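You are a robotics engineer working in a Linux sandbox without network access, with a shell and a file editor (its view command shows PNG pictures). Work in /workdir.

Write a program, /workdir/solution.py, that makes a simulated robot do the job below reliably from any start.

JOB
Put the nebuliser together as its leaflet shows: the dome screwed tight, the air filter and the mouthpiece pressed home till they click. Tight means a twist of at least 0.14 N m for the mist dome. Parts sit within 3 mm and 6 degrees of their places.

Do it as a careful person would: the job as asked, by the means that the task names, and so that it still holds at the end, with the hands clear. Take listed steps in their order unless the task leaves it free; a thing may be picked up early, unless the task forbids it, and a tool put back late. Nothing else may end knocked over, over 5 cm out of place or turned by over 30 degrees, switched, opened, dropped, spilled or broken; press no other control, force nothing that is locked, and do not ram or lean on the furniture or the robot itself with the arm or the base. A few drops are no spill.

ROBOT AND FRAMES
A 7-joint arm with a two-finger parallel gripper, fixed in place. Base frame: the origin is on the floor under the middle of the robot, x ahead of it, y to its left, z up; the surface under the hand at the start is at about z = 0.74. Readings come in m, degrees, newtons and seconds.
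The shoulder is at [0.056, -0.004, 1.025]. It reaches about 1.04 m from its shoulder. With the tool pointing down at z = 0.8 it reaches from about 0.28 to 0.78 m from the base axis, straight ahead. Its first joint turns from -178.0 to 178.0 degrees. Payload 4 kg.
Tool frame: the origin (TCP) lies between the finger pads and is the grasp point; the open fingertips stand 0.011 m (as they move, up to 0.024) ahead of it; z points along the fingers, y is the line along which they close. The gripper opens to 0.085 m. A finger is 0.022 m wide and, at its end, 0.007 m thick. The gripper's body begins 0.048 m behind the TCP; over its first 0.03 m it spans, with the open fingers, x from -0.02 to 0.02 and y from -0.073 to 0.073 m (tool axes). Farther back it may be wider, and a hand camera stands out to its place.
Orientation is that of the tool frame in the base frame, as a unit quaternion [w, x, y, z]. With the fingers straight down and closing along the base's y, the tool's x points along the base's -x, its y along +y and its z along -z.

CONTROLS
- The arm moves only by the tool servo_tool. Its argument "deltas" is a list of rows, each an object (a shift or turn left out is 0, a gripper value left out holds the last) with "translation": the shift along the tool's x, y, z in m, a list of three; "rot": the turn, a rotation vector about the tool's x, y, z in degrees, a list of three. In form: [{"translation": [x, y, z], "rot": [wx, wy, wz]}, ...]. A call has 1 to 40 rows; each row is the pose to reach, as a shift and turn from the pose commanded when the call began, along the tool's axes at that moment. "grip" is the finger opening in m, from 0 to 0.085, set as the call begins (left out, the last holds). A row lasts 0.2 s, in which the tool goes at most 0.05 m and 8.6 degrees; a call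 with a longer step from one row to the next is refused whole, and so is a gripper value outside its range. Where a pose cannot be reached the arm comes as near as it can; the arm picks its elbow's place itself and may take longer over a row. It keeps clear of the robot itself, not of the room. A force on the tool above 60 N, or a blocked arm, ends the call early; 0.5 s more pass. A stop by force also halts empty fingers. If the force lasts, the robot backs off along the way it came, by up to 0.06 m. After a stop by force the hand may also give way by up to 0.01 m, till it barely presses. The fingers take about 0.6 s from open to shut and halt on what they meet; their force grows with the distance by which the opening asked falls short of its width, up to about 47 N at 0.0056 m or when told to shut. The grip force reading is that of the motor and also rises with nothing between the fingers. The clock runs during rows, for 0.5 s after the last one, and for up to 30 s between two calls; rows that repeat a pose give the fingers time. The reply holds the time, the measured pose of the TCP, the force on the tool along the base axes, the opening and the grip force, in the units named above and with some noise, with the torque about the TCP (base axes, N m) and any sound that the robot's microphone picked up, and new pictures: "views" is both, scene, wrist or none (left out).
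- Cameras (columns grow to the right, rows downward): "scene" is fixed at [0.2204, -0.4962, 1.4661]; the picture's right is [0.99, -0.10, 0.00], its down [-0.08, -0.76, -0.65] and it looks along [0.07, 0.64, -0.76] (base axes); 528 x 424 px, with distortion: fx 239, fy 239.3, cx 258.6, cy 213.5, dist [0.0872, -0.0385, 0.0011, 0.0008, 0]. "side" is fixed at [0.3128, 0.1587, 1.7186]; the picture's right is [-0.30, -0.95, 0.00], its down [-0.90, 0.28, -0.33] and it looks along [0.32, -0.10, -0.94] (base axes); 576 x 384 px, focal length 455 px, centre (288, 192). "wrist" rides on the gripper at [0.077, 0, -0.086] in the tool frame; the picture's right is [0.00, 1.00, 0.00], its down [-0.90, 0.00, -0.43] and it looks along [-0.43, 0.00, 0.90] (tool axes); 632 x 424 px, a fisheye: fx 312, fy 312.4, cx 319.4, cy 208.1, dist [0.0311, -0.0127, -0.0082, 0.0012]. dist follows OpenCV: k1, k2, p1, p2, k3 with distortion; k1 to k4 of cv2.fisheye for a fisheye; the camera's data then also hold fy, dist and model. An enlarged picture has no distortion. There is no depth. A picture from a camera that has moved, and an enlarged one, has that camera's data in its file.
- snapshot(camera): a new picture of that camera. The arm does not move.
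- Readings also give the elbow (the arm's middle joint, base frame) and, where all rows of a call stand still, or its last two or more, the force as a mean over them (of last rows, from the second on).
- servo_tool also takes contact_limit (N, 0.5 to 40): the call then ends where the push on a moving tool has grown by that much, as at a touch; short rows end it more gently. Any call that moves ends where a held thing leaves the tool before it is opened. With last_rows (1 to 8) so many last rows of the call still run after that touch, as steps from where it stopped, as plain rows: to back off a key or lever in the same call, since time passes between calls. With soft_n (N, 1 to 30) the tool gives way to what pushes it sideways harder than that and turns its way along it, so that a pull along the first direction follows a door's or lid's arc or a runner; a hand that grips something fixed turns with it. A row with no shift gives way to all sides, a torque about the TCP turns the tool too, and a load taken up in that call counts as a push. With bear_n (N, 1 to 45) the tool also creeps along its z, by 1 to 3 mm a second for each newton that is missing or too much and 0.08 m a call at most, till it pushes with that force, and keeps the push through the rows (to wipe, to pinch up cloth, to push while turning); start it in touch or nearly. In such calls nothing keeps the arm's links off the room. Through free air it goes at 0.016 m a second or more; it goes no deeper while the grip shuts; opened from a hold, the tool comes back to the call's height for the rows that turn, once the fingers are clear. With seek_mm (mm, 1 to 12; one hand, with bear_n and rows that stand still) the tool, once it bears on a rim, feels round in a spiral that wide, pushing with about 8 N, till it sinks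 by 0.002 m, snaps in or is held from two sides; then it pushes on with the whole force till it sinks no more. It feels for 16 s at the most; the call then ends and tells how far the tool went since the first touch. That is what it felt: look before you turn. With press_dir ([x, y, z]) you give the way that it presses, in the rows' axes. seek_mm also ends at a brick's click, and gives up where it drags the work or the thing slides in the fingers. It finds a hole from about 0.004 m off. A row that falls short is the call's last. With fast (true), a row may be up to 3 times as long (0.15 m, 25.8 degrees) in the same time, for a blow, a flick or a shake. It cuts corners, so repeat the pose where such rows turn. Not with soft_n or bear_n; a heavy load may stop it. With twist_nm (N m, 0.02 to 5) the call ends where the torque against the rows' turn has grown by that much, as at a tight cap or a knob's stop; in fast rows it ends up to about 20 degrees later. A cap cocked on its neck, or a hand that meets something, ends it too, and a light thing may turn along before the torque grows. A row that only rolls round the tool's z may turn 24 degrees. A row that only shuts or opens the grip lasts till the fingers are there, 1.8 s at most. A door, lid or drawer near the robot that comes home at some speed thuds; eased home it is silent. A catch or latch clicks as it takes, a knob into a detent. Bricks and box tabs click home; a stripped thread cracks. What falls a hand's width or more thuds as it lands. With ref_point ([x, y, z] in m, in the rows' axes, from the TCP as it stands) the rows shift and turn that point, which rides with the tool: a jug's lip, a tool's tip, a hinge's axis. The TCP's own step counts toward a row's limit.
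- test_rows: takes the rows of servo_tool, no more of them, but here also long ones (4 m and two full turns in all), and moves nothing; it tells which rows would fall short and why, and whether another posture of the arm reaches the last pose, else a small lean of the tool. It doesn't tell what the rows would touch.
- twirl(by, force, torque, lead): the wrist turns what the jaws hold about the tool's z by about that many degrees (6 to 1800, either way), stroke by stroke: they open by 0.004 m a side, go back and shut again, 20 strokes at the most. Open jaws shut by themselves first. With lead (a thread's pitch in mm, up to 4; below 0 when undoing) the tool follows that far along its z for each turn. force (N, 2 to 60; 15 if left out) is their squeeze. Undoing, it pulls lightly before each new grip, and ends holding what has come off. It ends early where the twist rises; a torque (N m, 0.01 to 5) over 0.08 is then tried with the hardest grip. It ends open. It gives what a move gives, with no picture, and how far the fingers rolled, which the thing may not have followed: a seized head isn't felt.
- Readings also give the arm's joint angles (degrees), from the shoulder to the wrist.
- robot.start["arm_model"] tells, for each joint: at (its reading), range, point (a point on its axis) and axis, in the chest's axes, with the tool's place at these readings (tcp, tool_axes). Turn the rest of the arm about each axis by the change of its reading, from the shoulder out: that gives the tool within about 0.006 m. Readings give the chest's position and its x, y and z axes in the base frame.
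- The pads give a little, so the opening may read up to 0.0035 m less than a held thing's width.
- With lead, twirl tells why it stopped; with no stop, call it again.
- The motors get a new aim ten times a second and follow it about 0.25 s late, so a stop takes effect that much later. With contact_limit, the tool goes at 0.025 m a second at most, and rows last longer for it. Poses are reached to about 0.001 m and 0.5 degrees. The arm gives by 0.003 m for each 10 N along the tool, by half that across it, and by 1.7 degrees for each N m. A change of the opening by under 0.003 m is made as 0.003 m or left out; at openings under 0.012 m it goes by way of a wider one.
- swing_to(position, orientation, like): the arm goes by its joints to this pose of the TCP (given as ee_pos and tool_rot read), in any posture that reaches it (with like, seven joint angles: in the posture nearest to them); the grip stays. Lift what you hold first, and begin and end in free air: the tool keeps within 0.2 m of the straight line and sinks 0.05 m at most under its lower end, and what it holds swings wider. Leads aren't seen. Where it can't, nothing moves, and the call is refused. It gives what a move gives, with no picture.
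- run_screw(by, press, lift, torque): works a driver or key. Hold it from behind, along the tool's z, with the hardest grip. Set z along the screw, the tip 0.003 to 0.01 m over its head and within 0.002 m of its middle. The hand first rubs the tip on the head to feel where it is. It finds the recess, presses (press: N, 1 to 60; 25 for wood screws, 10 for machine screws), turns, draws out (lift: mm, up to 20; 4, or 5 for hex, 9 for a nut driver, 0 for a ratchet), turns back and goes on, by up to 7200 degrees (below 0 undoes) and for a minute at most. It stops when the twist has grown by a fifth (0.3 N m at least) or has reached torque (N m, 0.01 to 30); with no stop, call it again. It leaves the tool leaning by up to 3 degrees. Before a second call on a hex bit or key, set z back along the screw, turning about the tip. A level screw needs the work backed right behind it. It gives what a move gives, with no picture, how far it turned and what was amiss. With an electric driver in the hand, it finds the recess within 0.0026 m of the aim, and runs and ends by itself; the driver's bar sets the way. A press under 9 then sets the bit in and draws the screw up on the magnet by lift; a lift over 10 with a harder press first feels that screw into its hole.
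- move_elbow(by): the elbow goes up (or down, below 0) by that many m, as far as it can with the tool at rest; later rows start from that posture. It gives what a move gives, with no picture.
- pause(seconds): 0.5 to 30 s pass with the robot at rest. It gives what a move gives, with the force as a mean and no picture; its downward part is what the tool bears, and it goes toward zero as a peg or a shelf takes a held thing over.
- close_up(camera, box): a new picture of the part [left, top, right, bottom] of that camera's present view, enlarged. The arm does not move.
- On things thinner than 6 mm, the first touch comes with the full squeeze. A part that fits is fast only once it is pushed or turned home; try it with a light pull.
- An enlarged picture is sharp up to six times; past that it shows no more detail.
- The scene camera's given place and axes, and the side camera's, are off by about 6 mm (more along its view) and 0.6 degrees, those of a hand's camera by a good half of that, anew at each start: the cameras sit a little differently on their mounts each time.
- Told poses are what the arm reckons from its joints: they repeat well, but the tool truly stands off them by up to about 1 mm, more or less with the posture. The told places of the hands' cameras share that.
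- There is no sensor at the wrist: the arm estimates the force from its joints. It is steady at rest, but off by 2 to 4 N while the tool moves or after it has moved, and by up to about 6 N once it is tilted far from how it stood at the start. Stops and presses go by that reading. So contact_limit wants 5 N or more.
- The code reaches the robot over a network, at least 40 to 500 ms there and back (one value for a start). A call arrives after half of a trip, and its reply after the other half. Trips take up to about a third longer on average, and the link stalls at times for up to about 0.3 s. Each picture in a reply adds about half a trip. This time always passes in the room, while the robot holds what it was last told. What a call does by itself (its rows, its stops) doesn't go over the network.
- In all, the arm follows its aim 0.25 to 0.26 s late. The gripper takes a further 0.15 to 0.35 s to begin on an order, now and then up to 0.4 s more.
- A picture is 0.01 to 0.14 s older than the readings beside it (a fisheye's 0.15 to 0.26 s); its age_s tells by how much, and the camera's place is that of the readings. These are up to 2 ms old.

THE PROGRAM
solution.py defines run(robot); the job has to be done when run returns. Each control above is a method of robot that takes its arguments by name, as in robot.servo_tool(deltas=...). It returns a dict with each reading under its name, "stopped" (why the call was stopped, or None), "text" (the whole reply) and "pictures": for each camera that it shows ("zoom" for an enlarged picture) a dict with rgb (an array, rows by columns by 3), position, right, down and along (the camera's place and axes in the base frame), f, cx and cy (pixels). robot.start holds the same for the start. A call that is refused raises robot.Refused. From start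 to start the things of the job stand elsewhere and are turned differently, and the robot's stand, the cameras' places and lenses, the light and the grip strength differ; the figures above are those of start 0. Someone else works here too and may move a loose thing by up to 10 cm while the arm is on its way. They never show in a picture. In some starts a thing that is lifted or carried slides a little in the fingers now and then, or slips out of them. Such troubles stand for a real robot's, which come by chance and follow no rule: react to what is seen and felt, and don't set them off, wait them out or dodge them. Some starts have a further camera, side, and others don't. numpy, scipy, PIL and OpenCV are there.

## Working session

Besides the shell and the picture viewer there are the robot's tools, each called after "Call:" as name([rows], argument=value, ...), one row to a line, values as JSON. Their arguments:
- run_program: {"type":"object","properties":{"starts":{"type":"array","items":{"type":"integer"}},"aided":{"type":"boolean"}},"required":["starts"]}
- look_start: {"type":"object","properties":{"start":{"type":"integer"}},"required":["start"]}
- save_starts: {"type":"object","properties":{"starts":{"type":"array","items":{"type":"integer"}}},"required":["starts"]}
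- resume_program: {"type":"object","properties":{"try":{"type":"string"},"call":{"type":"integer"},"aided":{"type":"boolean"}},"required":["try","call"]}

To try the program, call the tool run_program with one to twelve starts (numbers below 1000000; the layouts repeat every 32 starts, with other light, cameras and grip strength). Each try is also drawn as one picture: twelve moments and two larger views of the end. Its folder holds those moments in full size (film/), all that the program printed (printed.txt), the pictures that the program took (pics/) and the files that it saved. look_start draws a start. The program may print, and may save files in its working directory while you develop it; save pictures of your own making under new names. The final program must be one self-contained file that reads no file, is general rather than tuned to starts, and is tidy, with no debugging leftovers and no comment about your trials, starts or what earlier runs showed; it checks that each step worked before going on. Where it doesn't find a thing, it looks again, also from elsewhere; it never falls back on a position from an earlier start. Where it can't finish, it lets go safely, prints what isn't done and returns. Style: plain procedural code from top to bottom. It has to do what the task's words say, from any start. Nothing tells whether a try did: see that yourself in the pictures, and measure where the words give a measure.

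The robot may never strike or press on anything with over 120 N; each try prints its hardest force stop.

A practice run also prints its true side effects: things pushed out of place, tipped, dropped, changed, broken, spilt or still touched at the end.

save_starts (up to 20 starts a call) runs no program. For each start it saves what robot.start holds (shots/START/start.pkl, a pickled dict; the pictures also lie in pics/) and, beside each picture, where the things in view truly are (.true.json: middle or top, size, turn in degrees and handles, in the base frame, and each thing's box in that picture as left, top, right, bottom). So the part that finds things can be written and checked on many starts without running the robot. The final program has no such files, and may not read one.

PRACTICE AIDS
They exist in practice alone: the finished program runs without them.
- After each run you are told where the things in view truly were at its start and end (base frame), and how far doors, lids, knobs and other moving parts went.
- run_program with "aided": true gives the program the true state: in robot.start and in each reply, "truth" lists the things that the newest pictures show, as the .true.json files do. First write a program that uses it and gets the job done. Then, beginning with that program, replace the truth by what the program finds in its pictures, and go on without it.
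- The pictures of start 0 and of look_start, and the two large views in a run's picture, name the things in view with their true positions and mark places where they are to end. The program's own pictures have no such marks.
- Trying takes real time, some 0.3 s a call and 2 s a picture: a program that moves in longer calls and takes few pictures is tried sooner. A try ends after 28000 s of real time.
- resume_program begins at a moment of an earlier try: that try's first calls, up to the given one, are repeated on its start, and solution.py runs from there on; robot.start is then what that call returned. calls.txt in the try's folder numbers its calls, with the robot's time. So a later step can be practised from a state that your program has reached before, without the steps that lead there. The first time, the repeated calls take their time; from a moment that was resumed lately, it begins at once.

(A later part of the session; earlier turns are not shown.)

Call:
run_program(starts=[12,13,14,15,16,17,18,19,20,21], aided=true)

```text
start 12: the program ran to its end; ended at 40 s after 29 calls; force stops 0; side effects: none; picture: runs/018_start12/film.png
truly, at the start (base frame, m): nebuliser middle [0.662, -0.253, 0.781], turned 84.0 degrees; medicine cup middle [0.745, 0.177, 0.76], turned 80.0 degrees; mist baffle middle [0.485, 0.234, 0.754], turned 169.0 degrees; air filter middle [0.57, 0.141, 0.754], turned -150.0 degrees; mist dome middle [0.617, -0.05, 0.769], turned -175.0 degrees; mouthpiece middle [0.71, 0.018, 0.752], turned -74.0 degrees
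truly, at the end (base frame, m): nebuliser middle [0.662, -0.253, 0.781], turned 84.0 degrees; medicine cup middle [0.745, 0.177, 0.76], turned 80.0 degrees; mist baffle middle [0.485, 0.234, 0.754], turned 169.0 degrees; air filter middle [0.57, 0.141, 0.754], turned -150.0 degrees; mist dome middle [0.617, -0.05, 0.769], turned -175.0 degrees; mouthpiece middle [0.71, 0.018, 0.752], turned -74.0 degrees; nebuliser leaflet middle [0.905, 0.053, 0.873], turned -92.0 degrees; blue plug middle [0.753, 0.349, 0.746], turned -90.0 degrees; blue lead middle [0.647, 0.374, 0.743]; blue plug middle [0.753, 0.401, 0.746], turned -90.0 degrees; yellow plug middle [0.648, 0.441, 0.746], turned -90.0 degrees

start 13: the program ran to its end; ended at 36 s after 31 calls; force stops 0; side effects: none; picture: runs/018_start13/film.png
truly, at the start (base frame, m): nebuliser middle [0.552, -0.029, 0.781], turned -87.0 degrees; medicine cup middle [0.483, 0.347, 0.76], turned -127.0 degrees; mist baffle middle [0.526, 0.166, 0.754], turned 79.0 degrees; air filter middle [0.588, 0.224, 0.754], turned 52.0 degrees; mist dome middle [0.65, -0.251, 0.769], turned -165.0 degrees; mouthpiece middle [0.661, 0.068, 0.752], turned 175.0 degrees; yellow lead middle [0.542, 0.517, 0.743]; blue lead middle [0.647, 0.424, 0.743]
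truly, at the end (base frame, m): nebuliser middle [0.552, -0.029, 0.781], turned -87.0 degrees; medicine cup middle [0.483, 0.347, 0.76], turned -127.0 degrees; mist baffle middle [0.526, 0.166, 0.754], turned 79.0 degrees; air filter middle [0.588, 0.224, 0.754], turned 52.0 degrees; mist dome middle [0.65, -0.251, 0.769], turned -165.0 degrees; mouthpiece middle [0.661, 0.068, 0.752], turned 175.0 degrees; nebuliser leaflet middle [0.86, 0.112, 0.873], turned -94.0 degrees; blue plug middle [0.753, 0.399, 0.746], turned -90.0 degrees; blue lead middle [0.647, 0.424, 0.743]; blue plug middle [0.753, 0.451, 0.746], turned -90.0 degrees

start 14: the program ran to its end; ended at 41 s after 31 calls; force stops 0; side effects: none; picture: runs/018_start14/film.png
truly, at the start (base frame, m): nebuliser middle [0.607, 0.0, 0.781], turned -106.0 degrees; medicine cup middle [0.611, 0.341, 0.76], turned 61.0 degrees; mist baffle middle [0.671, 0.213, 0.754], turned 96.0 degrees; air filter middle [0.604, 0.266, 0.754], turned -24.0 degrees; mist dome middle [0.754, -0.256, 0.769], turned 99.0 degrees; mouthpiece middle [0.617, -0.235, 0.752], turned 34.0 degrees; drying peg middle [0.565, -0.18, 0.752], turned -90.0 degrees
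truly, at the end (base frame, m): nebuliser middle [0.607, 0.0, 0.781], turned -106.0 degrees; medicine cup middle [0.611, 0.341, 0.76], turned 61.0 degrees; mist baffle middle [0.671, 0.213, 0.754], turned 96.0 degrees; air filter middle [0.604, 0.266, 0.754], turned -24.0 degrees; mist dome middle [0.754, -0.256, 0.769], turned 99.0 degrees; mouthpiece middle [0.617, -0.235, 0.752], turned 34.0 degrees; nebuliser leaflet middle [0.921, 0.145, 0.873], turned -95.0 degrees; blue lead middle [0.697, 0.424, 0.743]; blue plug middle [0.803, 0.399, 0.746], turned -90.0 degrees

start 15: the program ran to its end; ended at 40 s after 30 calls; force stops 0; side effects: none; picture: runs/018_start15/film.png
truly, at the start (base frame, m): nebuliser middle [0.713, 0.059, 0.781], turned -76.0 degrees; medicine cup middle [0.581, 0.21, 0.76], turned -91.0 degrees; mist baffle middle [0.556, 0.057, 0.754], turned 4.0 degrees; air filter middle [0.584, -0.162, 0.754], turned 57.0 degrees; mist dome middle [0.667, -0.184, 0.769], turned -114.0 degrees; mouthpiece middle [0.487, -0.032, 0.752], turned 91.0 degrees; yellow lead middle [0.592, 0.417, 0.743]
truly, at the end (base frame, m): nebuliser middle [0.713, 0.059, 0.781], turned -76.0 degrees; medicine cup middle [0.581, 0.21, 0.76], turned -91.0 degrees; mist baffle middle [0.556, 0.057, 0.754], turned 4.0 degrees; air filter middle [0.584, -0.162, 0.754], turned 57.0 degrees; mist dome middle [0.667, -0.184, 0.769], turned -114.0 degrees; mouthpiece middle [0.487, -0.032, 0.752], turned 91.0 degrees; blue lead middle [0.697, 0.324, 0.743]; blue plug middle [0.803, 0.299, 0.746], turned -90.0 degrees; nebuliser leaflet middle [0.939, 0.016, 0.873], turned -94.0 degrees; yellow plug middle [0.698, 0.391, 0.746],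 turned -90.0 degrees; blue plug middle [0.803, 0.351, 0.746], turned -90.0 degrees; yellow lead middle [0.592, 0.417, 0.743]; yellow plug middle [0.698, 0.443, 0.746], turned -90.0 degrees

start 16: the program ran to its end; ended at 39 s after 30 calls; force stops 0; side effects: none; picture: runs/018_start16/film.png
truly, at the start (base frame, m): nebuliser middle [0.687, -0.035, 0.781], turned -45.0 degrees; medicine cup middle [0.59, 0.145, 0.76], turned -1.0 degrees; mist baffle middle [0.747, 0.234, 0.754], turned -170.0 degrees; air filter middle [0.736, 0.136, 0.754], turned 22.0 degrees; mist dome middle [0.609, -0.315, 0.769], turned 66.0 degrees; mouthpiece middle [0.67, -0.311, 0.752], turned 134.0 degrees
truly, at the end (base frame, m): nebuliser middle [0.687, -0.035, 0.781], turned -45.0 degrees; medicine cup middle [0.59, 0.145, 0.76], turned -1.0 degrees; mist baffle middle [0.747, 0.234, 0.754], turned -170.0 degrees; air filter middle [0.736, 0.136, 0.754], turned 22.0 degrees; mist dome middle [0.609, -0.315, 0.769], turned 66.0 degrees; mouthpiece middle [0.67, -0.311, 0.752], turned 134.0 degrees; nebuliser leaflet middle [0.952, 0.058, 0.873], turned -98.0 degrees; blue lead middle [0.747, 0.374, 0.743]; blue plug middle [0.853, 0.349, 0.746], turned -90.0 degrees; yellow plug middle [0.748, 0.441, 0.746], turned -90.0 degrees; blue plug middle [0.853, 0.401, 0.746], turned -90.0 degrees; yellow lead middle [0.642, 0.467, 0.743]

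start 17: the program ran to its end; ended at 44 s after 30 calls; force stops 0; side effects: none; picture: runs/018_start17/film.png
truly, at the start (base frame, m): nebuliser middle [0.589, -0.137, 0.781], turned 13.0 degrees; medicine cup middle [0.671, 0.128, 0.76], turned 35.0 degrees; mist baffle middle [0.527, 0.046, 0.754], turned -18.0 degrees; air filter middle [0.593, -0.015, 0.754], turned -19.0 degrees; mist dome middle [0.726, -0.315, 0.769], turned -5.0 degrees; mouthpiece middle [0.62, -0.372, 0.752], turned 33.0 degrees
truly, at the end (base frame, m): nebuliser middle [0.589, -0.137, 0.781], turned 13.0 degrees; medicine cup middle [0.671, 0.128, 0.76], turned 35.0 degrees; mist baffle middle [0.527, 0.046, 0.754], turned -18.0 degrees; air filter middle [0.593, -0.015, 0.754], turned -19.0 degrees; mist dome middle [0.726, -0.315, 0.769], turned -5.0 degrees; mouthpiece middle [0.62, -0.372, 0.752], turned 33.0 degrees; blue lead middle [0.647, 0.274, 0.743]; blue plug middle [0.753, 0.249, 0.746], turned -90.0 degrees; blue plug middle [0.753, 0.301, 0.746], turned -90.0 degrees; nebuliser leaflet middle [0.87, -0.031, 0.873], turned -88.0 degrees; yellow plug middle [0.648, 0.341, 0.746], turned -90.0 degrees; yellow plug middle [0.648, 0.393, 0.746], turned -90.0 degrees; yellow lead middle [0.542, 0.367, 0.743]

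start 18: the program ran to its end; ended at 36 s after 30 calls; force stops 0; side effects: none; picture: runs/018_start18/film.png
truly, at the start (base frame, m): nebuliser middle [0.669, 0.006, 0.781], turned -15.0 degrees; medicine cup middle [0.921, 0.32, 0.76], turned 98.0 degrees; mist baffle middle [0.687, 0.301, 0.754], turned -142.0 degrees; air filter middle [0.774, 0.144, 0.754], turned 174.0 degrees; mist dome middle [0.623, 0.183, 0.769], turned -81.0 degrees; mouthpiece middle [0.581, -0.225, 0.752], turned 35.0 degrees; drying peg middle [0.615, -0.18, 0.752], turned -90.0 degrees
truly, at the end (base frame, m): nebuliser middle [0.669, 0.006, 0.781], turned -15.0 degrees; medicine cup middle [0.921, 0.32, 0.76], turned 98.0 degrees; mist baffle middle [0.687, 0.301, 0.754], turned -142.0 degrees; air filter middle [0.774, 0.144, 0.754], turned 174.0 degrees; mist dome middle [0.623, 0.183, 0.769], turned -81.0 degrees; mouthpiece middle [0.581, -0.225, 0.752], turned 35.0 degrees; blue lead middle [0.747, 0.424, 0.743]; nebuliser leaflet middle [0.973, -0.055, 0.873], turned -95.0 degrees; blue plug middle [0.853, 0.399, 0.746], turned -90.0 degrees

start 19: the program ran to its end; ended at 39 s after 31 calls; force stops 0; side effects: none; picture: runs/018_start19/film.png
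truly, at the start (base frame, m): nebuliser middle [0.602, -0.011, 0.781], turned 165.0 degrees; medicine cup middle [0.647, 0.2, 0.76], turned 4.0 degrees; mist baffle middle [0.834, 0.308, 0.754], turned 49.0 degrees; air filter middle [0.544, 0.16, 0.754], turned 131.0 degrees; mist dome middle [0.691, -0.166, 0.769], turned 140.0 degrees; mouthpiece middle [0.717, -0.036, 0.755], turned 160.0 degrees; drying peg middle [0.565, -0.18, 0.752], turned -90.0 degrees
truly, at the end (base frame, m): nebuliser middle [0.602, -0.011, 0.781], turned 165.0 degrees; medicine cup middle [0.647, 0.2, 0.76], turned 4.0 degrees; mist baffle middle [0.834, 0.308, 0.754], turned 49.0 degrees; air filter middle [0.544, 0.16, 0.754], turned 131.0 degrees; mist dome middle [0.691, -0.166, 0.769], turned 140.0 degrees; mouthpiece middle [0.717, -0.036, 0.755], turned 160.0 degrees; nebuliser leaflet middle [0.923, 0.042, 0.873], turned -90.0 degrees; blue lead middle [0.697, 0.424, 0.743]; blue plug middle [0.803, 0.399, 0.746], turned -90.0 degrees

start 20: the program ran to its end; ended at 37 s after 31 calls; force stops 0; side effects: none; picture: runs/018_start20/film.png
truly, at the start (base frame, m): nebuliser middle [0.748, 0.111, 0.781], turned 90.0 degrees; medicine cup middle [0.586, 0.234, 0.76], turned 145.0 degrees; mist baffle middle [0.666, 0.321, 0.754], turned -146.0 degrees; air filter middle [0.614, 0.403, 0.754], turned -50.0 degrees; mist dome middle [0.706, -0.149, 0.769], turned 85.0 degrees; mouthpiece middle [0.59, 0.048, 0.752], turned -88.0 degrees
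truly, at the end (base frame, m): nebuliser middle [0.748, 0.111, 0.781], turned 90.0 degrees; medicine cup middle [0.586, 0.234, 0.76], turned 145.0 degrees; mist baffle middle [0.666, 0.321, 0.754], turned -146.0 degrees; air filter middle [0.614, 0.403, 0.754], turned -50.0 degrees; mist dome middle [0.706, -0.149, 0.769], turned 85.0 degrees; mouthpiece middle [0.59, 0.048, 0.752], turned -88.0 degrees; nebuliser leaflet middle [0.984, 0.137, 0.873], turned -87.0 degrees; blue lead middle [0.747, 0.424, 0.743]; blue plug middle [0.853, 0.399, 0.746], turned -90.0 degrees

start 21: the program ran to its end; ended at 46 s after 31 calls; force stops 0; side effects: none; picture: runs/018_start21/film.png
truly, at the start (base frame, m): nebuliser middle [0.641, -0.138, 0.781], turned 8.0 degrees; medicine cup middle [0.552, 0.182, 0.76], turned 157.0 degrees; mist baffle middle [0.608, 0.084, 0.754], turned 87.0 degrees; air filter middle [0.611, -0.013, 0.754], turned 49.0 degrees; mist dome middle [0.734, -0.297, 0.769], turned -147.0 degrees; mouthpiece middle [0.508, -0.424, 0.752], turned -177.0 degrees; drying peg middle [0.6, -0.344, 0.752], turned -104.0 degrees
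truly, at the end (base frame, m): nebuliser middle [0.641, -0.138, 0.781], turned 8.0 degrees; medicine cup middle [0.552, 0.182, 0.76], turned 157.0 degrees; mist baffle middle [0.608, 0.084, 0.754], turned 87.0 degrees; air filter middle [0.611, -0.013, 0.754], turned 49.0 degrees; mist dome middle [0.734, -0.297, 0.769], turned -147.0 degrees; mouthpiece middle [0.508, -0.424, 0.752], turned -177.0 degrees; nebuliser leaflet middle [0.889, 0.005, 0.873], turned -90.0 degrees; blue lead middle [0.697, 0.324, 0.743]; blue plug middle [0.803, 0.299, 0.746], turned -90.0 degrees; yellow plug middle [0.698, 0.391, 0.746], turned -90.0 degrees; blue plug middle [0.803, 0.351, 0.746], turned -90.0 degrees; yellow lead middle [0.592, 0.417, 0.743]; yellow plug middle [0.698, 0.443, 0.746], turned -90.0 degrees
```

Call:
run_program(starts=[22,23,24,25,26,27,28,29,30,31], aided=true)

```text
start 22: the program ran to its end; ended at 41 s after 32 calls; force stops 0; side effects: none; picture: runs/019_start22/film.png
truly, at the start (base frame, m): nebuliser middle [0.603, 0.095, 0.781], turned 118.0 degrees; medicine cup middle [0.558, 0.328, 0.76], turned -34.0 degrees; mist baffle middle [0.678, 0.353, 0.754], turned -3.0 degrees; air filter middle [0.571, 0.248, 0.754], turned 148.0 degrees; mist dome middle [0.566, -0.249, 0.769], turned 4.0 degrees; mouthpiece middle [0.64, -0.089, 0.755], turned -68.0 degrees; drying peg middle [0.664, -0.149, 0.752], turned -93.0 degrees
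truly, at the end (base frame, m): nebuliser middle [0.603, 0.095, 0.781], turned 118.0 degrees; medicine cup middle [0.558, 0.328, 0.76], turned -34.0 degrees; mist baffle middle [0.678, 0.353, 0.754], turned -3.0 degrees; air filter middle [0.571, 0.248, 0.754], turned 148.0 degrees; mist dome middle [0.566, -0.249, 0.769], turned 4.0 degrees; mouthpiece middle [0.64, -0.089, 0.755], turned -68.0 degrees; nebuliser leaflet middle [0.907, -0.032, 0.873], turned -107.0 degrees; blue lead middle [0.697, 0.424, 0.743]; blue plug middle [0.803, 0.399, 0.746], turned -90.0 degrees; drying peg middle [0.664, -0.149, 0.752], turned -93.0 degrees

start 23: the program ran to its end; ended at 46 s after 31 calls; force stops 0; side effects: none; picture: runs/019_start23/film.png
truly, at the start (base frame, m): nebuliser middle [0.583, 0.03, 0.781], turned 177.0 degrees; medicine cup middle [0.633, 0.177, 0.76], turned 158.0 degrees; mist baffle middle [0.693, 0.332, 0.754], turned -92.0 degrees; air filter middle [0.512, 0.138, 0.754], turned -117.0 degrees; mist dome middle [0.608, -0.244, 0.769], turned 116.0 degrees; mouthpiece middle [0.656, -0.162, 0.752], turned 162.0 degrees; blue lead middle [0.647, 0.424, 0.743]; yellow lead middle [0.542, 0.517, 0.743]; yellow plug middle [0.648, 0.491, 0.746], turned -90.0 degrees; blue plug middle [0.753, 0.399, 0.746], turned -90.0 degrees; yellow plug middle [0.648, 0.543, 0.746], turned -90.0 degrees; blue plug middle [0.753, 0.451, 0.746], turned -90.0 degrees
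truly, at the end (base frame, m): nebuliser middle [0.583, 0.03, 0.781], turned 177.0 degrees; medicine cup middle [0.633, 0.177, 0.76], turned 158.0 degrees; mist baffle middle [0.693, 0.332, 0.754], turned -92.0 degrees; air filter middle [0.512, 0.138, 0.754], turned -117.0 degrees; mist dome middle [0.608, -0.244, 0.769], turned 116.0 degrees; mouthpiece middle [0.656, -0.162, 0.752], turned 162.0 degrees; nebuliser leaflet middle [0.85, -0.005, 0.873], turned -92.0 degrees; blue plug middle [0.753, 0.399, 0.746], turned -90.0 degrees; blue lead middle [0.647, 0.424, 0.743]; blue plug middle [0.753, 0.451, 0.746], turned -90.0 degrees

start 24: the program ran to its end; ended at 43 s after 31 calls; force stops 0; side effects: none; picture: runs/019_start24/film.png
truly, at the start (base frame, m): nebuliser middle [0.688, -0.071, 0.781], turned -92.0 degrees; medicine cup middle [0.742, 0.147, 0.76], turned 79.0 degrees; mist baffle middle [0.666, 0.193, 0.754], turned 90.0 degrees; air filter middle [0.684, 0.353, 0.754], turned 77.0 degrees; mist dome middle [0.542, -0.275, 0.769], turned -83.0 degrees; mouthpiece middle [0.545, 0.144, 0.752], turned 166.0 degrees; drying peg middle [0.565, -0.18, 0.752], turned -90.0 degrees
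truly, at the end (base frame, m): nebuliser middle [0.688, -0.071, 0.781], turned -92.0 degrees; medicine cup middle [0.742, 0.147, 0.76], turned 79.0 degrees; mist baffle middle [0.666, 0.193, 0.754], turned 90.0 degrees; air filter middle [0.684, 0.353, 0.754], turned 77.0 degrees; mist dome middle [0.542, -0.275, 0.769], turned -83.0 degrees; mouthpiece middle [0.545, 0.144, 0.752], turned 166.0 degrees; nebuliser leaflet middle [0.919, -0.009, 0.873], turned -92.0 degrees; blue lead middle [0.697, 0.424, 0.743]; blue plug middle [0.803, 0.399, 0.746], turned -90.0 degrees

start 25: the program ran to its end; ended at 48 s after 31 calls; force stops 0; side effects: none; picture: runs/019_start25/film.png
truly, at the start (base frame, m): nebuliser middle [0.573, -0.08, 0.781], turned 89.0 degrees; medicine cup middle [0.771, 0.053, 0.76], turned 83.0 degrees; mist baffle middle [0.566, 0.222, 0.754], turned -168.0 degrees; air filter middle [0.667, 0.126, 0.754], turned -56.0 degrees; mist dome middle [0.765, -0.032, 0.769], turned -15.0 degrees; mouthpiece middle [0.607, 0.108, 0.752], turned 22.0 degrees; drying peg middle [0.565, -0.23, 0.752], turned -90.0 degrees
truly, at the end (base frame, m): nebuliser middle [0.573, -0.08, 0.781], turned 89.0 degrees; medicine cup middle [0.771, 0.053, 0.76], turned 83.0 degrees; mist baffle middle [0.566, 0.222, 0.754], turned -168.0 degrees; air filter middle [0.667, 0.126, 0.754], turned -56.0 degrees; mist dome middle [0.765, -0.032, 0.769], turned -15.0 degrees; mouthpiece middle [0.607, 0.108, 0.752], turned 22.0 degrees; nebuliser leaflet middle [0.938, 0.073, 0.873], turned -86.0 degrees; blue lead middle [0.697, 0.374, 0.743]; blue plug middle [0.803, 0.349, 0.746], turned -90.0 degrees; blue plug middle [0.803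, 0.401, 0.746], turned -90.0 degrees; yellow plug middle [0.698, 0.441, 0.746], turned -90.0 degrees

start 26: the program ran to its end; ended at 36 s after 32 calls; force stops 0; side effects: none; picture: runs/019_start26/film.png
truly, at the start (base frame, m): nebuliser middle [0.529, 0.026, 0.781], turned 150.0 degrees; medicine cup middle [0.559, 0.264, 0.76], turned 37.0 degrees; mist baffle middle [0.434, 0.219, 0.754], turned 88.0 degrees; air filter middle [0.524, 0.175, 0.754], turned 72.0 degrees; mist dome middle [0.654, -0.229, 0.769], turned 167.0 degrees; mouthpiece middle [0.638, -0.115, 0.752], turned 13.0 degrees; drying peg middle [0.465, -0.23, 0.752], turned -90.0 degrees; nebuliser leaflet middle [0.847, -0.043, 0.873], turned -92.0 degrees
truly, at the end (base frame, m): nebuliser middle [0.529, 0.026, 0.781], turned 150.0 degrees; medicine cup middle [0.559, 0.264, 0.76], turned 37.0 degrees; mist baffle middle [0.434, 0.219, 0.754], turned 88.0 degrees; air filter middle [0.524, 0.175, 0.754], turned 72.0 degrees; mist dome middle [0.654, -0.229, 0.769], turned 167.0 degrees; mouthpiece middle [0.638, -0.115, 0.752], turned 13.0 degrees; nebuliser leaflet middle [0.847, -0.043, 0.873], turned -92.0 degrees; blue plug middle [0.703, 0.349, 0.746], turned -90.0 degrees; blue lead middle [0.597, 0.374, 0.743]; blue plug middle [0.703, 0.401, 0.746], turned -90.0 degrees; yellow plug middle [0.598, 0.441, 0.746], turned -90.0 degrees

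start 27: the program ran to its end; ended at 46 s after 32 calls; force stops 0; side effects: none; picture: runs/019_start27/film.png
truly, at the start (base frame, m): nebuliser middle [0.563, -0.064, 0.781], turned -100.0 degrees; medicine cup middle [0.678, 0.158, 0.76], turned 60.0 degrees; mist baffle middle [0.602, 0.209, 0.754], turned 6.0 degrees; air filter middle [0.644, 0.083, 0.754], turned 82.0 degrees; mist dome middle [0.641, -0.35, 0.769], turned -121.0 degrees; mouthpiece middle [0.686, -0.061, 0.752], turned -137.0 degrees; drying peg middle [0.515, -0.28, 0.752], turned -90.0 degrees
truly, at the end (base frame, m): nebuliser middle [0.563, -0.064, 0.781], turned -100.0 degrees; medicine cup middle [0.678, 0.158, 0.76], turned 60.0 degrees; mist baffle middle [0.602, 0.209, 0.754], turned 6.0 degrees; air filter middle [0.644, 0.083, 0.754], turned 82.0 degrees; mist dome middle [0.641, -0.35, 0.769], turned -121.0 degrees; mouthpiece middle [0.686, -0.061, 0.752], turned -137.0 degrees; blue plug middle [0.753, 0.299, 0.746], turned -90.0 degrees; blue lead middle [0.647, 0.324, 0.743]; nebuliser leaflet middle [0.889, -0.022, 0.873], turned -91.0 degrees; blue plug middle [0.753, 0.351, 0.746], turned -90.0 degrees; yellow plug middle [0.648, 0.391, 0.746], turned -90.0 degrees; yellow plug middle [0.648, 0.443, 0.746], turned -90.0 degrees; yellow lead middle [0.542, 0.417, 0.743]

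start 28: the program ran to its end; ended at 40 s after 31 calls; force stops 0; side effects: none; picture: runs/019_start28/film.png
truly, at the start (base frame, m): nebuliser middle [0.682, 0.065, 0.781], turned -108.0 degrees; medicine cup middle [0.526, -0.031, 0.76], turned -111.0 degrees; mist baffle middle [0.627, 0.241, 0.754], turned -149.0 degrees; air filter middle [0.6, 0.388, 0.754], turned -151.0 degrees; mist dome middle [0.623, -0.129, 0.769], turned -50.0 degrees; mouthpiece middle [0.588, -0.259, 0.757], turned 1.0 degrees; drying peg middle [0.64, -0.27, 0.752], turned -114.0 degrees
truly, at the end (base frame, m): nebuliser middle [0.682, 0.065, 0.781], turned -108.0 degrees; medicine cup middle [0.526, -0.031, 0.76], turned -111.0 degrees; mist baffle middle [0.627, 0.241, 0.754], turned -149.0 degrees; air filter middle [0.6, 0.388, 0.754], turned -151.0 degrees; mist dome middle [0.623, -0.129, 0.769], turned -50.0 degrees; mouthpiece middle [0.588, -0.259, 0.757], turned 1.0 degrees; blue lead middle [0.697, 0.374, 0.743]; nebuliser leaflet middle [0.926, -0.023, 0.873], turned -86.0 degrees; blue plug middle [0.803, 0.349, 0.746], turned -90.0 degrees; blue plug middle [0.803, 0.401, 0.746], turned -90.0 degrees; yellow plug middle [0.698, 0.441, 0.746], turned -90.0 degrees

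start 29: the program ran to its end; ended at 35 s after 30 calls; force stops 0; side effects: none; picture: runs/019_start29/film.png
truly, at the start (base frame, m): nebuliser middle [0.67, -0.035, 0.781], turned -87.0 degrees; medicine cup middle [0.748, 0.163, 0.76], turned 62.0 degrees; mist baffle middle [0.648, 0.144, 0.754], turned -14.0 degrees; air filter middle [0.585, 0.243, 0.754], turned -160.0 degrees; mist dome middle [0.633, -0.224, 0.769], turned -104.0 degrees; mouthpiece middle [0.555, -0.069, 0.752], turned -53.0 degrees; yellow lead middle [0.592, 0.367, 0.743]; blue lead middle [0.697, 0.274, 0.743]; yellow plug middle [0.698, 0.341, 0.746], turned -90.0 degrees; yellow plug middle [0.698, 0.393, 0.746], turned -90.0 degrees
truly, at the end (base frame, m): nebuliser middle [0.67, -0.035, 0.781], turned -87.0 degrees; medicine cup middle [0.748, 0.163, 0.76], turned 62.0 degrees; mist baffle middle [0.648, 0.144, 0.754], turned -14.0 degrees; air filter middle [0.585, 0.243, 0.754], turned -160.0 degrees; mist dome middle [0.633, -0.224, 0.769], turned -104.0 degrees; mouthpiece middle [0.555, -0.069, 0.752], turned -53.0 degrees; blue lead middle [0.697, 0.274, 0.743]; blue plug middle [0.803, 0.249, 0.746], turned -90.0 degrees; yellow plug middle [0.698, 0.341, 0.746], turned -90.0 degrees; blue plug middle [0.803, 0.301, 0.746], turned -90.0 degrees; yellow lead middle [0.592, 0.367, 0.743]; yellow plug middle [0.698, 0.393, 0.746], turned -90.0 degrees; nebuliser leaflet middle [0.909, -0.113, 0.873], turned -90.0 degrees

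start 30: the program ran to its end; ended at 38 s after 31 calls; force stops 0; side effects: none; picture: runs/019_start30/film.png
truly, at the start (base frame, m): nebuliser middle [0.545, -0.158, 0.781], turned -62.0 degrees; medicine cup middle [0.431, 0.032, 0.76], turned -21.0 degrees; mist baffle middle [0.652, 0.185, 0.754], turned -98.0 degrees; air filter middle [0.498, 0.069, 0.754], turned -52.0 degrees; mist dome middle [0.619, -0.352, 0.769], turned 106.0 degrees; mouthpiece middle [0.422, -0.275, 0.752], turned -70.0 degrees; yellow lead middle [0.492, 0.367, 0.743]; blue lead middle [0.597, 0.274, 0.743]; yellow plug middle [0.598, 0.341, 0.746], turned -90.0 degrees; yellow plug middle [0.598, 0.393, 0.746], turned -90.0 degrees
truly, at the end (base frame, m): nebuliser middle [0.545, -0.158, 0.781], turned -62.0 degrees; medicine cup middle [0.431, 0.032, 0.76], turned -21.0 degrees; mist baffle middle [0.652, 0.185, 0.754], turned -98.0 degrees; air filter middle [0.498, 0.069, 0.754], turned -52.0 degrees; mist dome middle [0.619, -0.352, 0.769], turned 106.0 degrees; mouthpiece middle [0.422, -0.275, 0.752], turned -70.0 degrees; blue plug middle [0.703, 0.249, 0.746], turned -90.0 degrees; nebuliser leaflet middle [0.825, -0.025, 0.873], turned -80.0 degrees; blue lead middle [0.597, 0.274, 0.743]; blue plug middle [0.703, 0.301, 0.746], turned -90.0 degrees; yellow plug middle [0.598, 0.341, 0.746], turned -90.0 degrees; yellow plug middle [0.598, 0.393, 0.746], turned -90.0 degrees; yellow lead middle [0.492, 0.367, 0.743]

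start 31: the program ran to its end; ended at 41 s after 31 calls; force stops 0; side effects: none; picture: runs/019_start31/film.png
truly, at the start (base frame, m): nebuliser middle [0.553, -0.091, 0.781], turned 13.0 degrees; medicine cup middle [0.549, 0.122, 0.76], turned 22.0 degrees; mist baffle middle [0.687, 0.162, 0.754], turned 163.0 degrees; air filter middle [0.615, 0.181, 0.754], turned 149.0 degrees; mist dome middle [0.713, -0.066, 0.769], turned 83.0 degrees; mouthpiece middle [0.679, -0.186, 0.752], turned -175.0 degrees; drying peg middle [0.515, -0.28, 0.752], turned -90.0 degrees
truly, at the end (base frame, m): nebuliser middle [0.553, -0.091, 0.781], turned 13.0 degrees; medicine cup middle [0.549, 0.122, 0.76], turned 22.0 degrees; mist baffle middle [0.687, 0.162, 0.754], turned 163.0 degrees; air filter middle [0.615, 0.181, 0.754], turned 149.0 degrees; mist dome middle [0.713, -0.066, 0.769], turned 83.0 degrees; mouthpiece middle [0.679, -0.186, 0.752], turned -175.0 degrees; blue plug middle [0.753, 0.299, 0.746], turned -90.0 degrees; blue lead middle [0.647, 0.324, 0.743]; blue plug middle [0.753, 0.351, 0.746], turned -90.0 degrees; nebuliser leaflet middle [0.89, -0.056, 0.873], turned -87.0 degrees; yellow plug middle [0.648, 0.391, 0.746], turned -90.0 degrees; yellow plug middle [0.648, 0.443, 0.746], turned -90.0 degrees; yellow lead middle [0.542, 0.417, 0.743]
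```

```bash
cd /workdir; cat > tmp/data.py <<'EOF'
import pickle,glob,cv2,numpy as np,re
def load(s):
    f=sorted(glob.glob(f'/workdir/runs/01[789]_start{s}/views.pkl'))[-1]; d=pickle.load(open(f,'rb'))
    for z in d['V'].values():
        z['rgb']=cv2.imdecode(z['rgb'],1)
        for t in z['truth'] or []:
            if 'size' in t: d['T'].setdefault(t['name'],t)
    return d
def mont(ims,cols,size,out='/workdir/tmp/m.png',labels=None):
    ims=[cv2.resize(np.ascontiguousarray(i[...,::-1]),None,fx=size/max(i.shape[:2]),fy=size/max(i.shape[:2]),interpolation=cv2.INTER_AREA) for i in ims]
    H=max(i.shape[0] for i in ims); W=max(i.shape[1] for i in ims); M=np.zeros(((len(ims)+cols-1)//cols*H,cols*W,3),np.uint8)
    for k,i in enumerate(ims):
        if labels: cv2.putText(i,str(labels[k]),(2,13),0,0.45,(0,0,255),1)
        M[k//cols*H:k//cols*H+i.shape[0],k%cols*W:k%cols*W+i.shape[1]]=i
    cv2.imwrite(out,M)
EOF
cd tmp; python3 -c "
from data import *
D=[load(s) for s in range(32)]
mont([d['V']['leaf']['rgb'] for d in D[:16]],4,440,labels=list(range(16)))
ims=[];l=[]
for s,d in enumerate(D):
    k=[k for k in d['V'] if k.startswith('mouthpiece')]; ims.append(d['V'][k[-1]]['rgb']); l.append(s)
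mont(ims,8,230,'m2.png',l)
"
```

```text
(no output)
```

View /workdir/tmp/m.png

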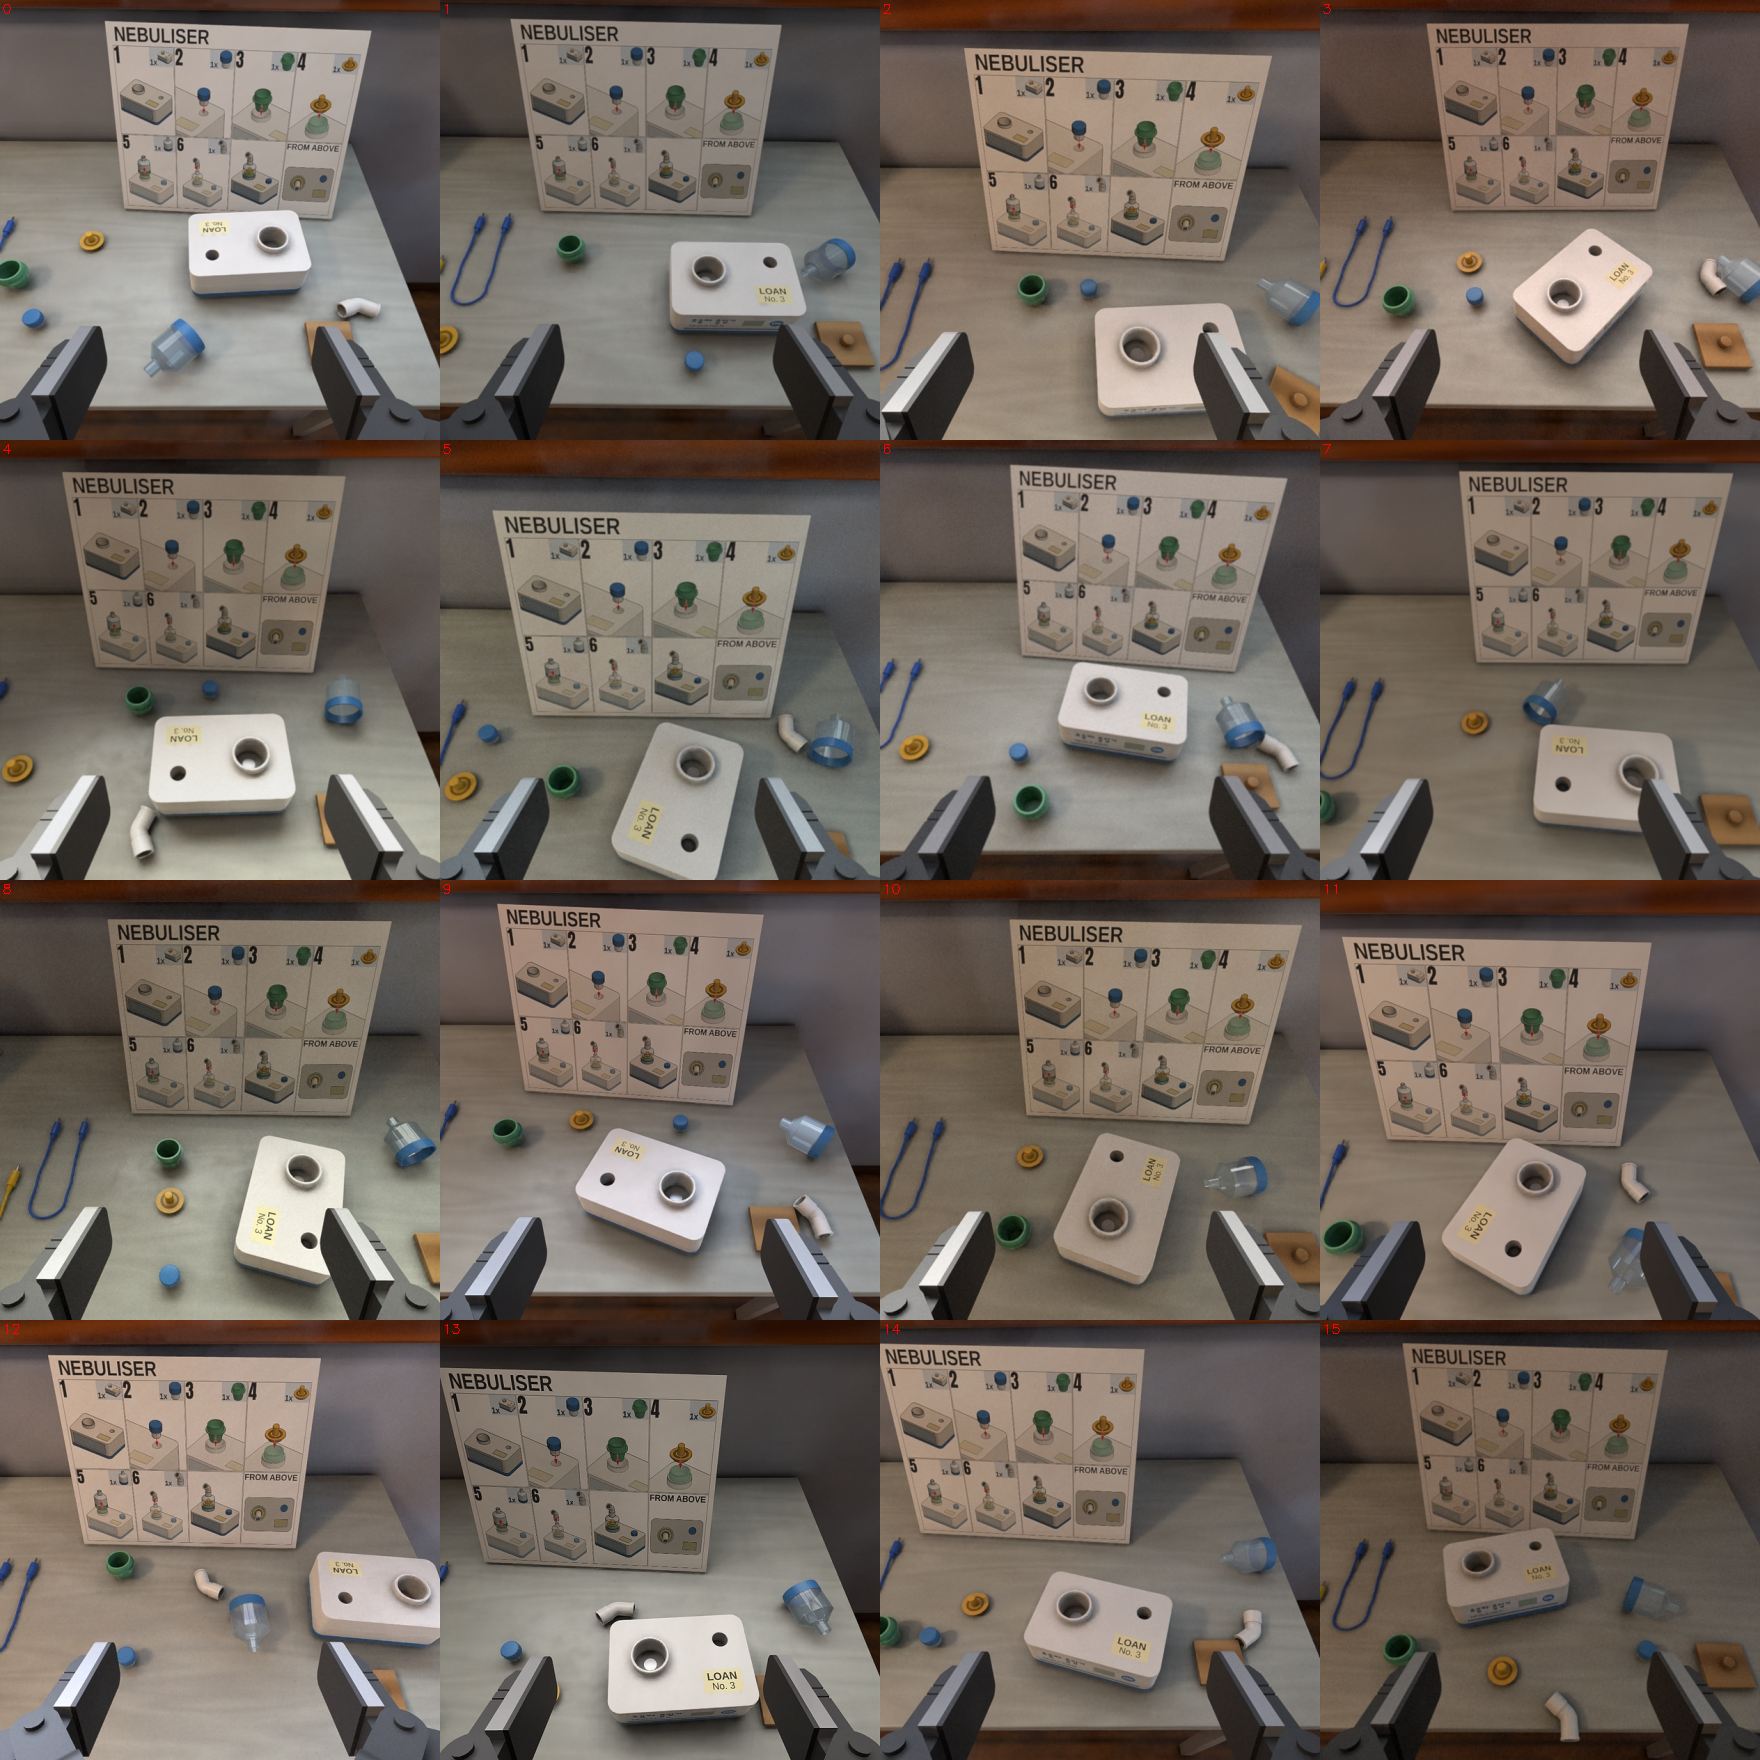

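View /workdir/tmp/m2.png

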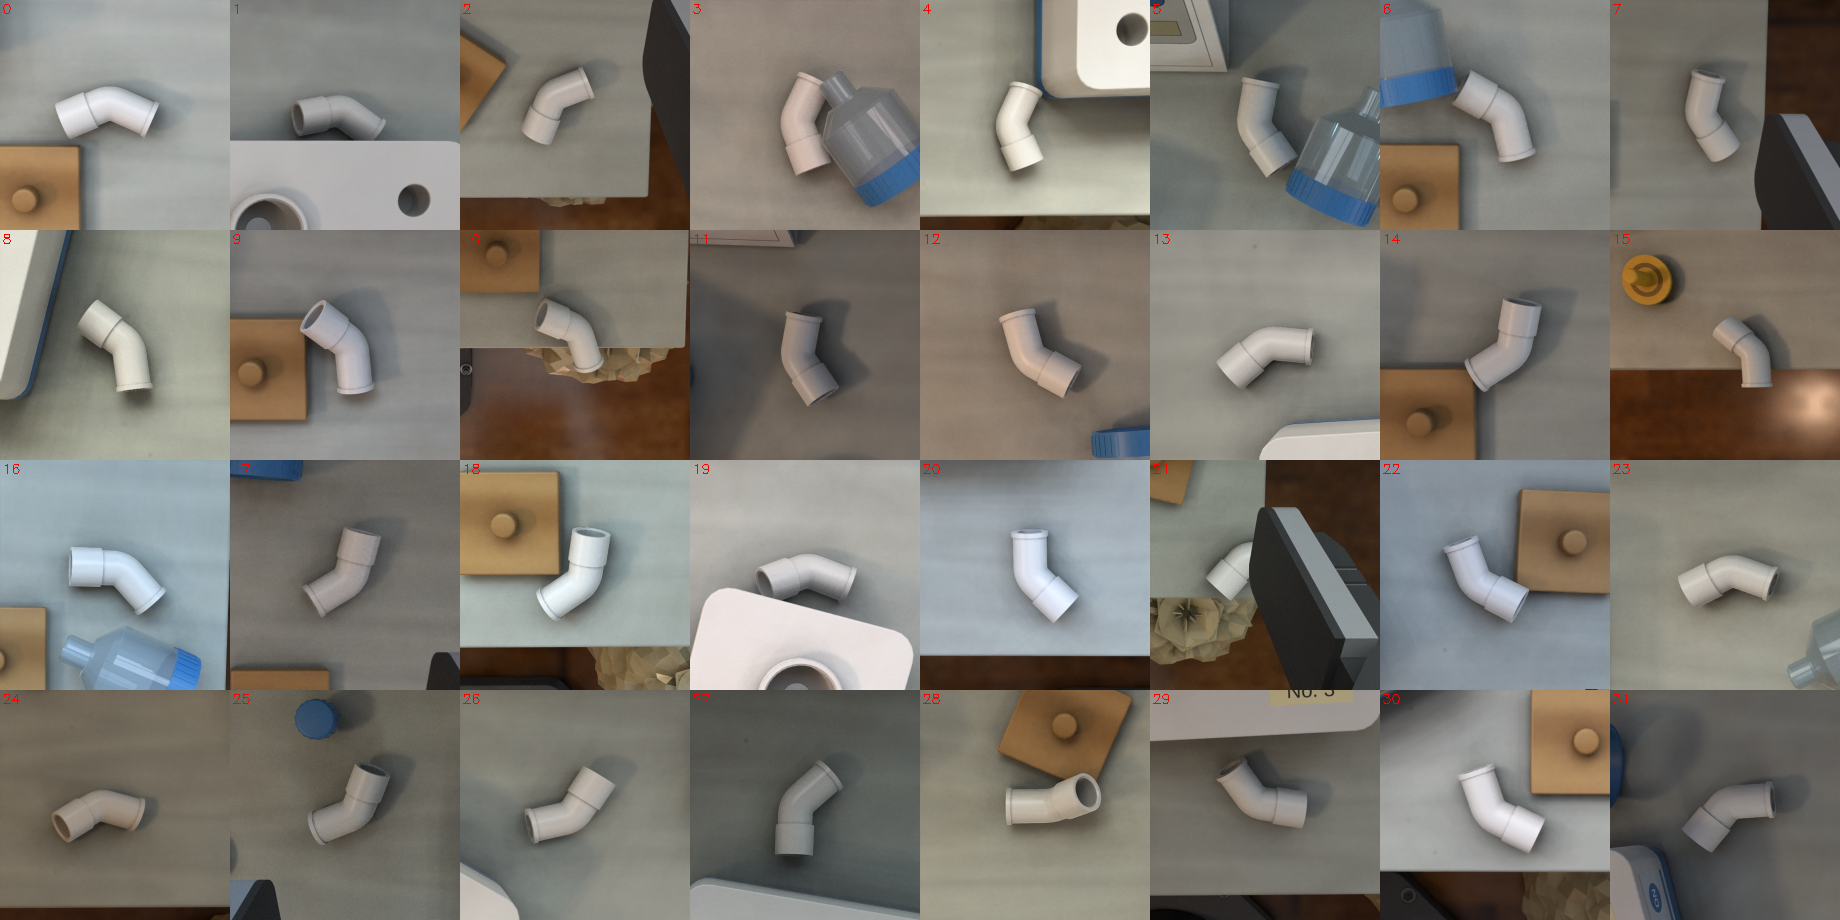

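```bash
cd /workdir/tmp; cat > a1.py <<'EOF'
from data import *
from scipy.spatial.transform import Rotation as Rot
np.set_printoptions(suppress=True,precision=2,linewidth=200)
RC=np.array([[0,1,0],[-.9026,0,-.4305],[-.4305,0,.9026]]).T; PC=np.array([.077,0,-.0857])
D=[load(s) for s in range(32)]
def proj(v,P):
    q=(np.array(P)-v['position'])@np.c_[v['right'],v['down'],v['along']]; return q[...,:2]/q[...,2:]*v['f']+[v['cx'],v['cy']]
for s in (0,1,2,3,7):
    o=[];a=[]
    for v in D[s]['V'].values():
        R=np.c_[v['right'],v['down'],v['along']]@RC.T; o.append((v['position']-v['tp'])@R*1000); a.append(Rot.from_matrix(v['tR'].T@R).as_rotvec(degrees=True))
    print(s,np.mean(o,0),np.std(o,0),np.mean(a,0),np.std(a,0))
# leaflet rectified, lean 35
ims=[]
for s,d in enumerate(D):
    t=d['T']['nebuliser leaflet']; R=Rot.from_euler('z',t['yaw'],degrees=True).as_matrix(); c=np.r_[t['centre'][:2],.74]
    ln=np.radians(33)
    u,w=np.meshgrid(np.linspace(-.23,.23,920),np.linspace(.33,-.02,700))
    P=c+np.stack([u,-.0965+w*np.sin(ln),.006+w*np.cos(ln)],-1)@R.T
    v=d['V']['leaf']; X=proj(v,P).astype(np.float32); im=cv2.remap(v['rgb'],X[...,0],X[...,1],cv2.INTER_CUBIC); ims.append(im)
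mont([ims[i] for i in (0,5,22,30)],2,920,'m.png')
mont([(i[400:700,620:920]*(200/np.percentile(i[400:700,620:920],95))).clip(0,255).astype(np.uint8) for i in ims],8,150,'m2.png')
for n,off in (('medicine cup',[0,.0195,.02]),('mist baffle',[0,.018,-.005]),('air filter',[0,0,.014]),('drying peg',[0,.022,0]),('nebuliser',[0,0,.029]),('mouthpiece',[0,0,.012])):
    out=[]
    for s,d in enumerate(D):
        px=np.concatenate([d['V'][f's{i}']['rgb'][::8,::8].reshape(-1,3) for i in range(6)]).astype(float); L=np.log(px+8); m=L[:,1]>np.median(L[:,1]); wb=np.median(L[m],0)
        for k,v in d['V'].items():
            if k.startswith(n):
                u=proj(v,np.add(d['T'][n]['centre'],off)).astype(int)
                if (u>3).all() and (u<628).all():
                    c=np.log(v['rgb'][u[1]-2:u[1]+3,u[0]-2:u[0]+3].mean((0,1))+8)-wb; out.append([c[0]-c[1],c[2]-c[1],c[1]])
    print(n,np.percentile(out,[5,25,50,75,95],axis=0).T)
EOF
python3 a1.py
```

```text
0 [ 76.13  -0.03 -85.95] [0.28 0.08 0.15] [-0.03  0.02 -0.03] [0.05 0.07 0.03]
1 [ 77.01   0.42 -85.41] [0.21 0.15 0.08] [-0.02  0.06  0.09] [0.05 0.03 0.03]
2 [ 76.3    0.19 -85.99] [0.15 0.19 0.13] [ 0.05 -0.06  0.03] [0.05 0.06 0.06]
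3 [ 76.38   0.   -86.06] [0.14 0.23 0.11] [-0.01 -0.05 -0.  ] [0.04 0.02 0.03]
7 [ 76.73  -0.33 -85.75] [0.11 0.15 0.14] [ 0.04  0.02 -0.08] [0.03 0.04 0.04]
medicine cup [[-0.67 -0.55 -0.43 -0.4  -0.12]
 [-0.33 -0.25 -0.23 -0.2  -0.1 ]
 [-1.28 -0.89 -0.28 -0.05  0.08]]
mist baffle [[ 0.07  0.23  0.26  0.28  0.3 ]
 [-0.97 -0.91 -0.82 -0.59 -0.11]
 [-0.51 -0.24 -0.09 -0.02  0.07]]
air filter [[-0.57 -0.53 -0.48 -0.4  -0.33]
 [ 0.32  0.36  0.39  0.41  0.45]
 [-0.55 -0.32 -0.27 -0.16 -0.11]]
drying peg [[ 0.17  0.22  0.24  0.25  0.26]
 [-0.36 -0.34 -0.3  -0.28 -0.23]
 [-0.48 -0.39 -0.32 -0.3  -0.14]]
nebuliser [[-0.04 -0.02 -0.    0.    0.02]
 [ 0.02  0.03  0.04  0.06  0.08]
 [ 0.16  0.22  0.28  0.37  0.48]]
mouthpiece [[-0.12 -0.04 -0.01  0.01  0.03]
 [ 0.    0.02  0.04  0.07  0.12]
 [-0.65 -0.    0.24  0.3   0.4 ]]
```

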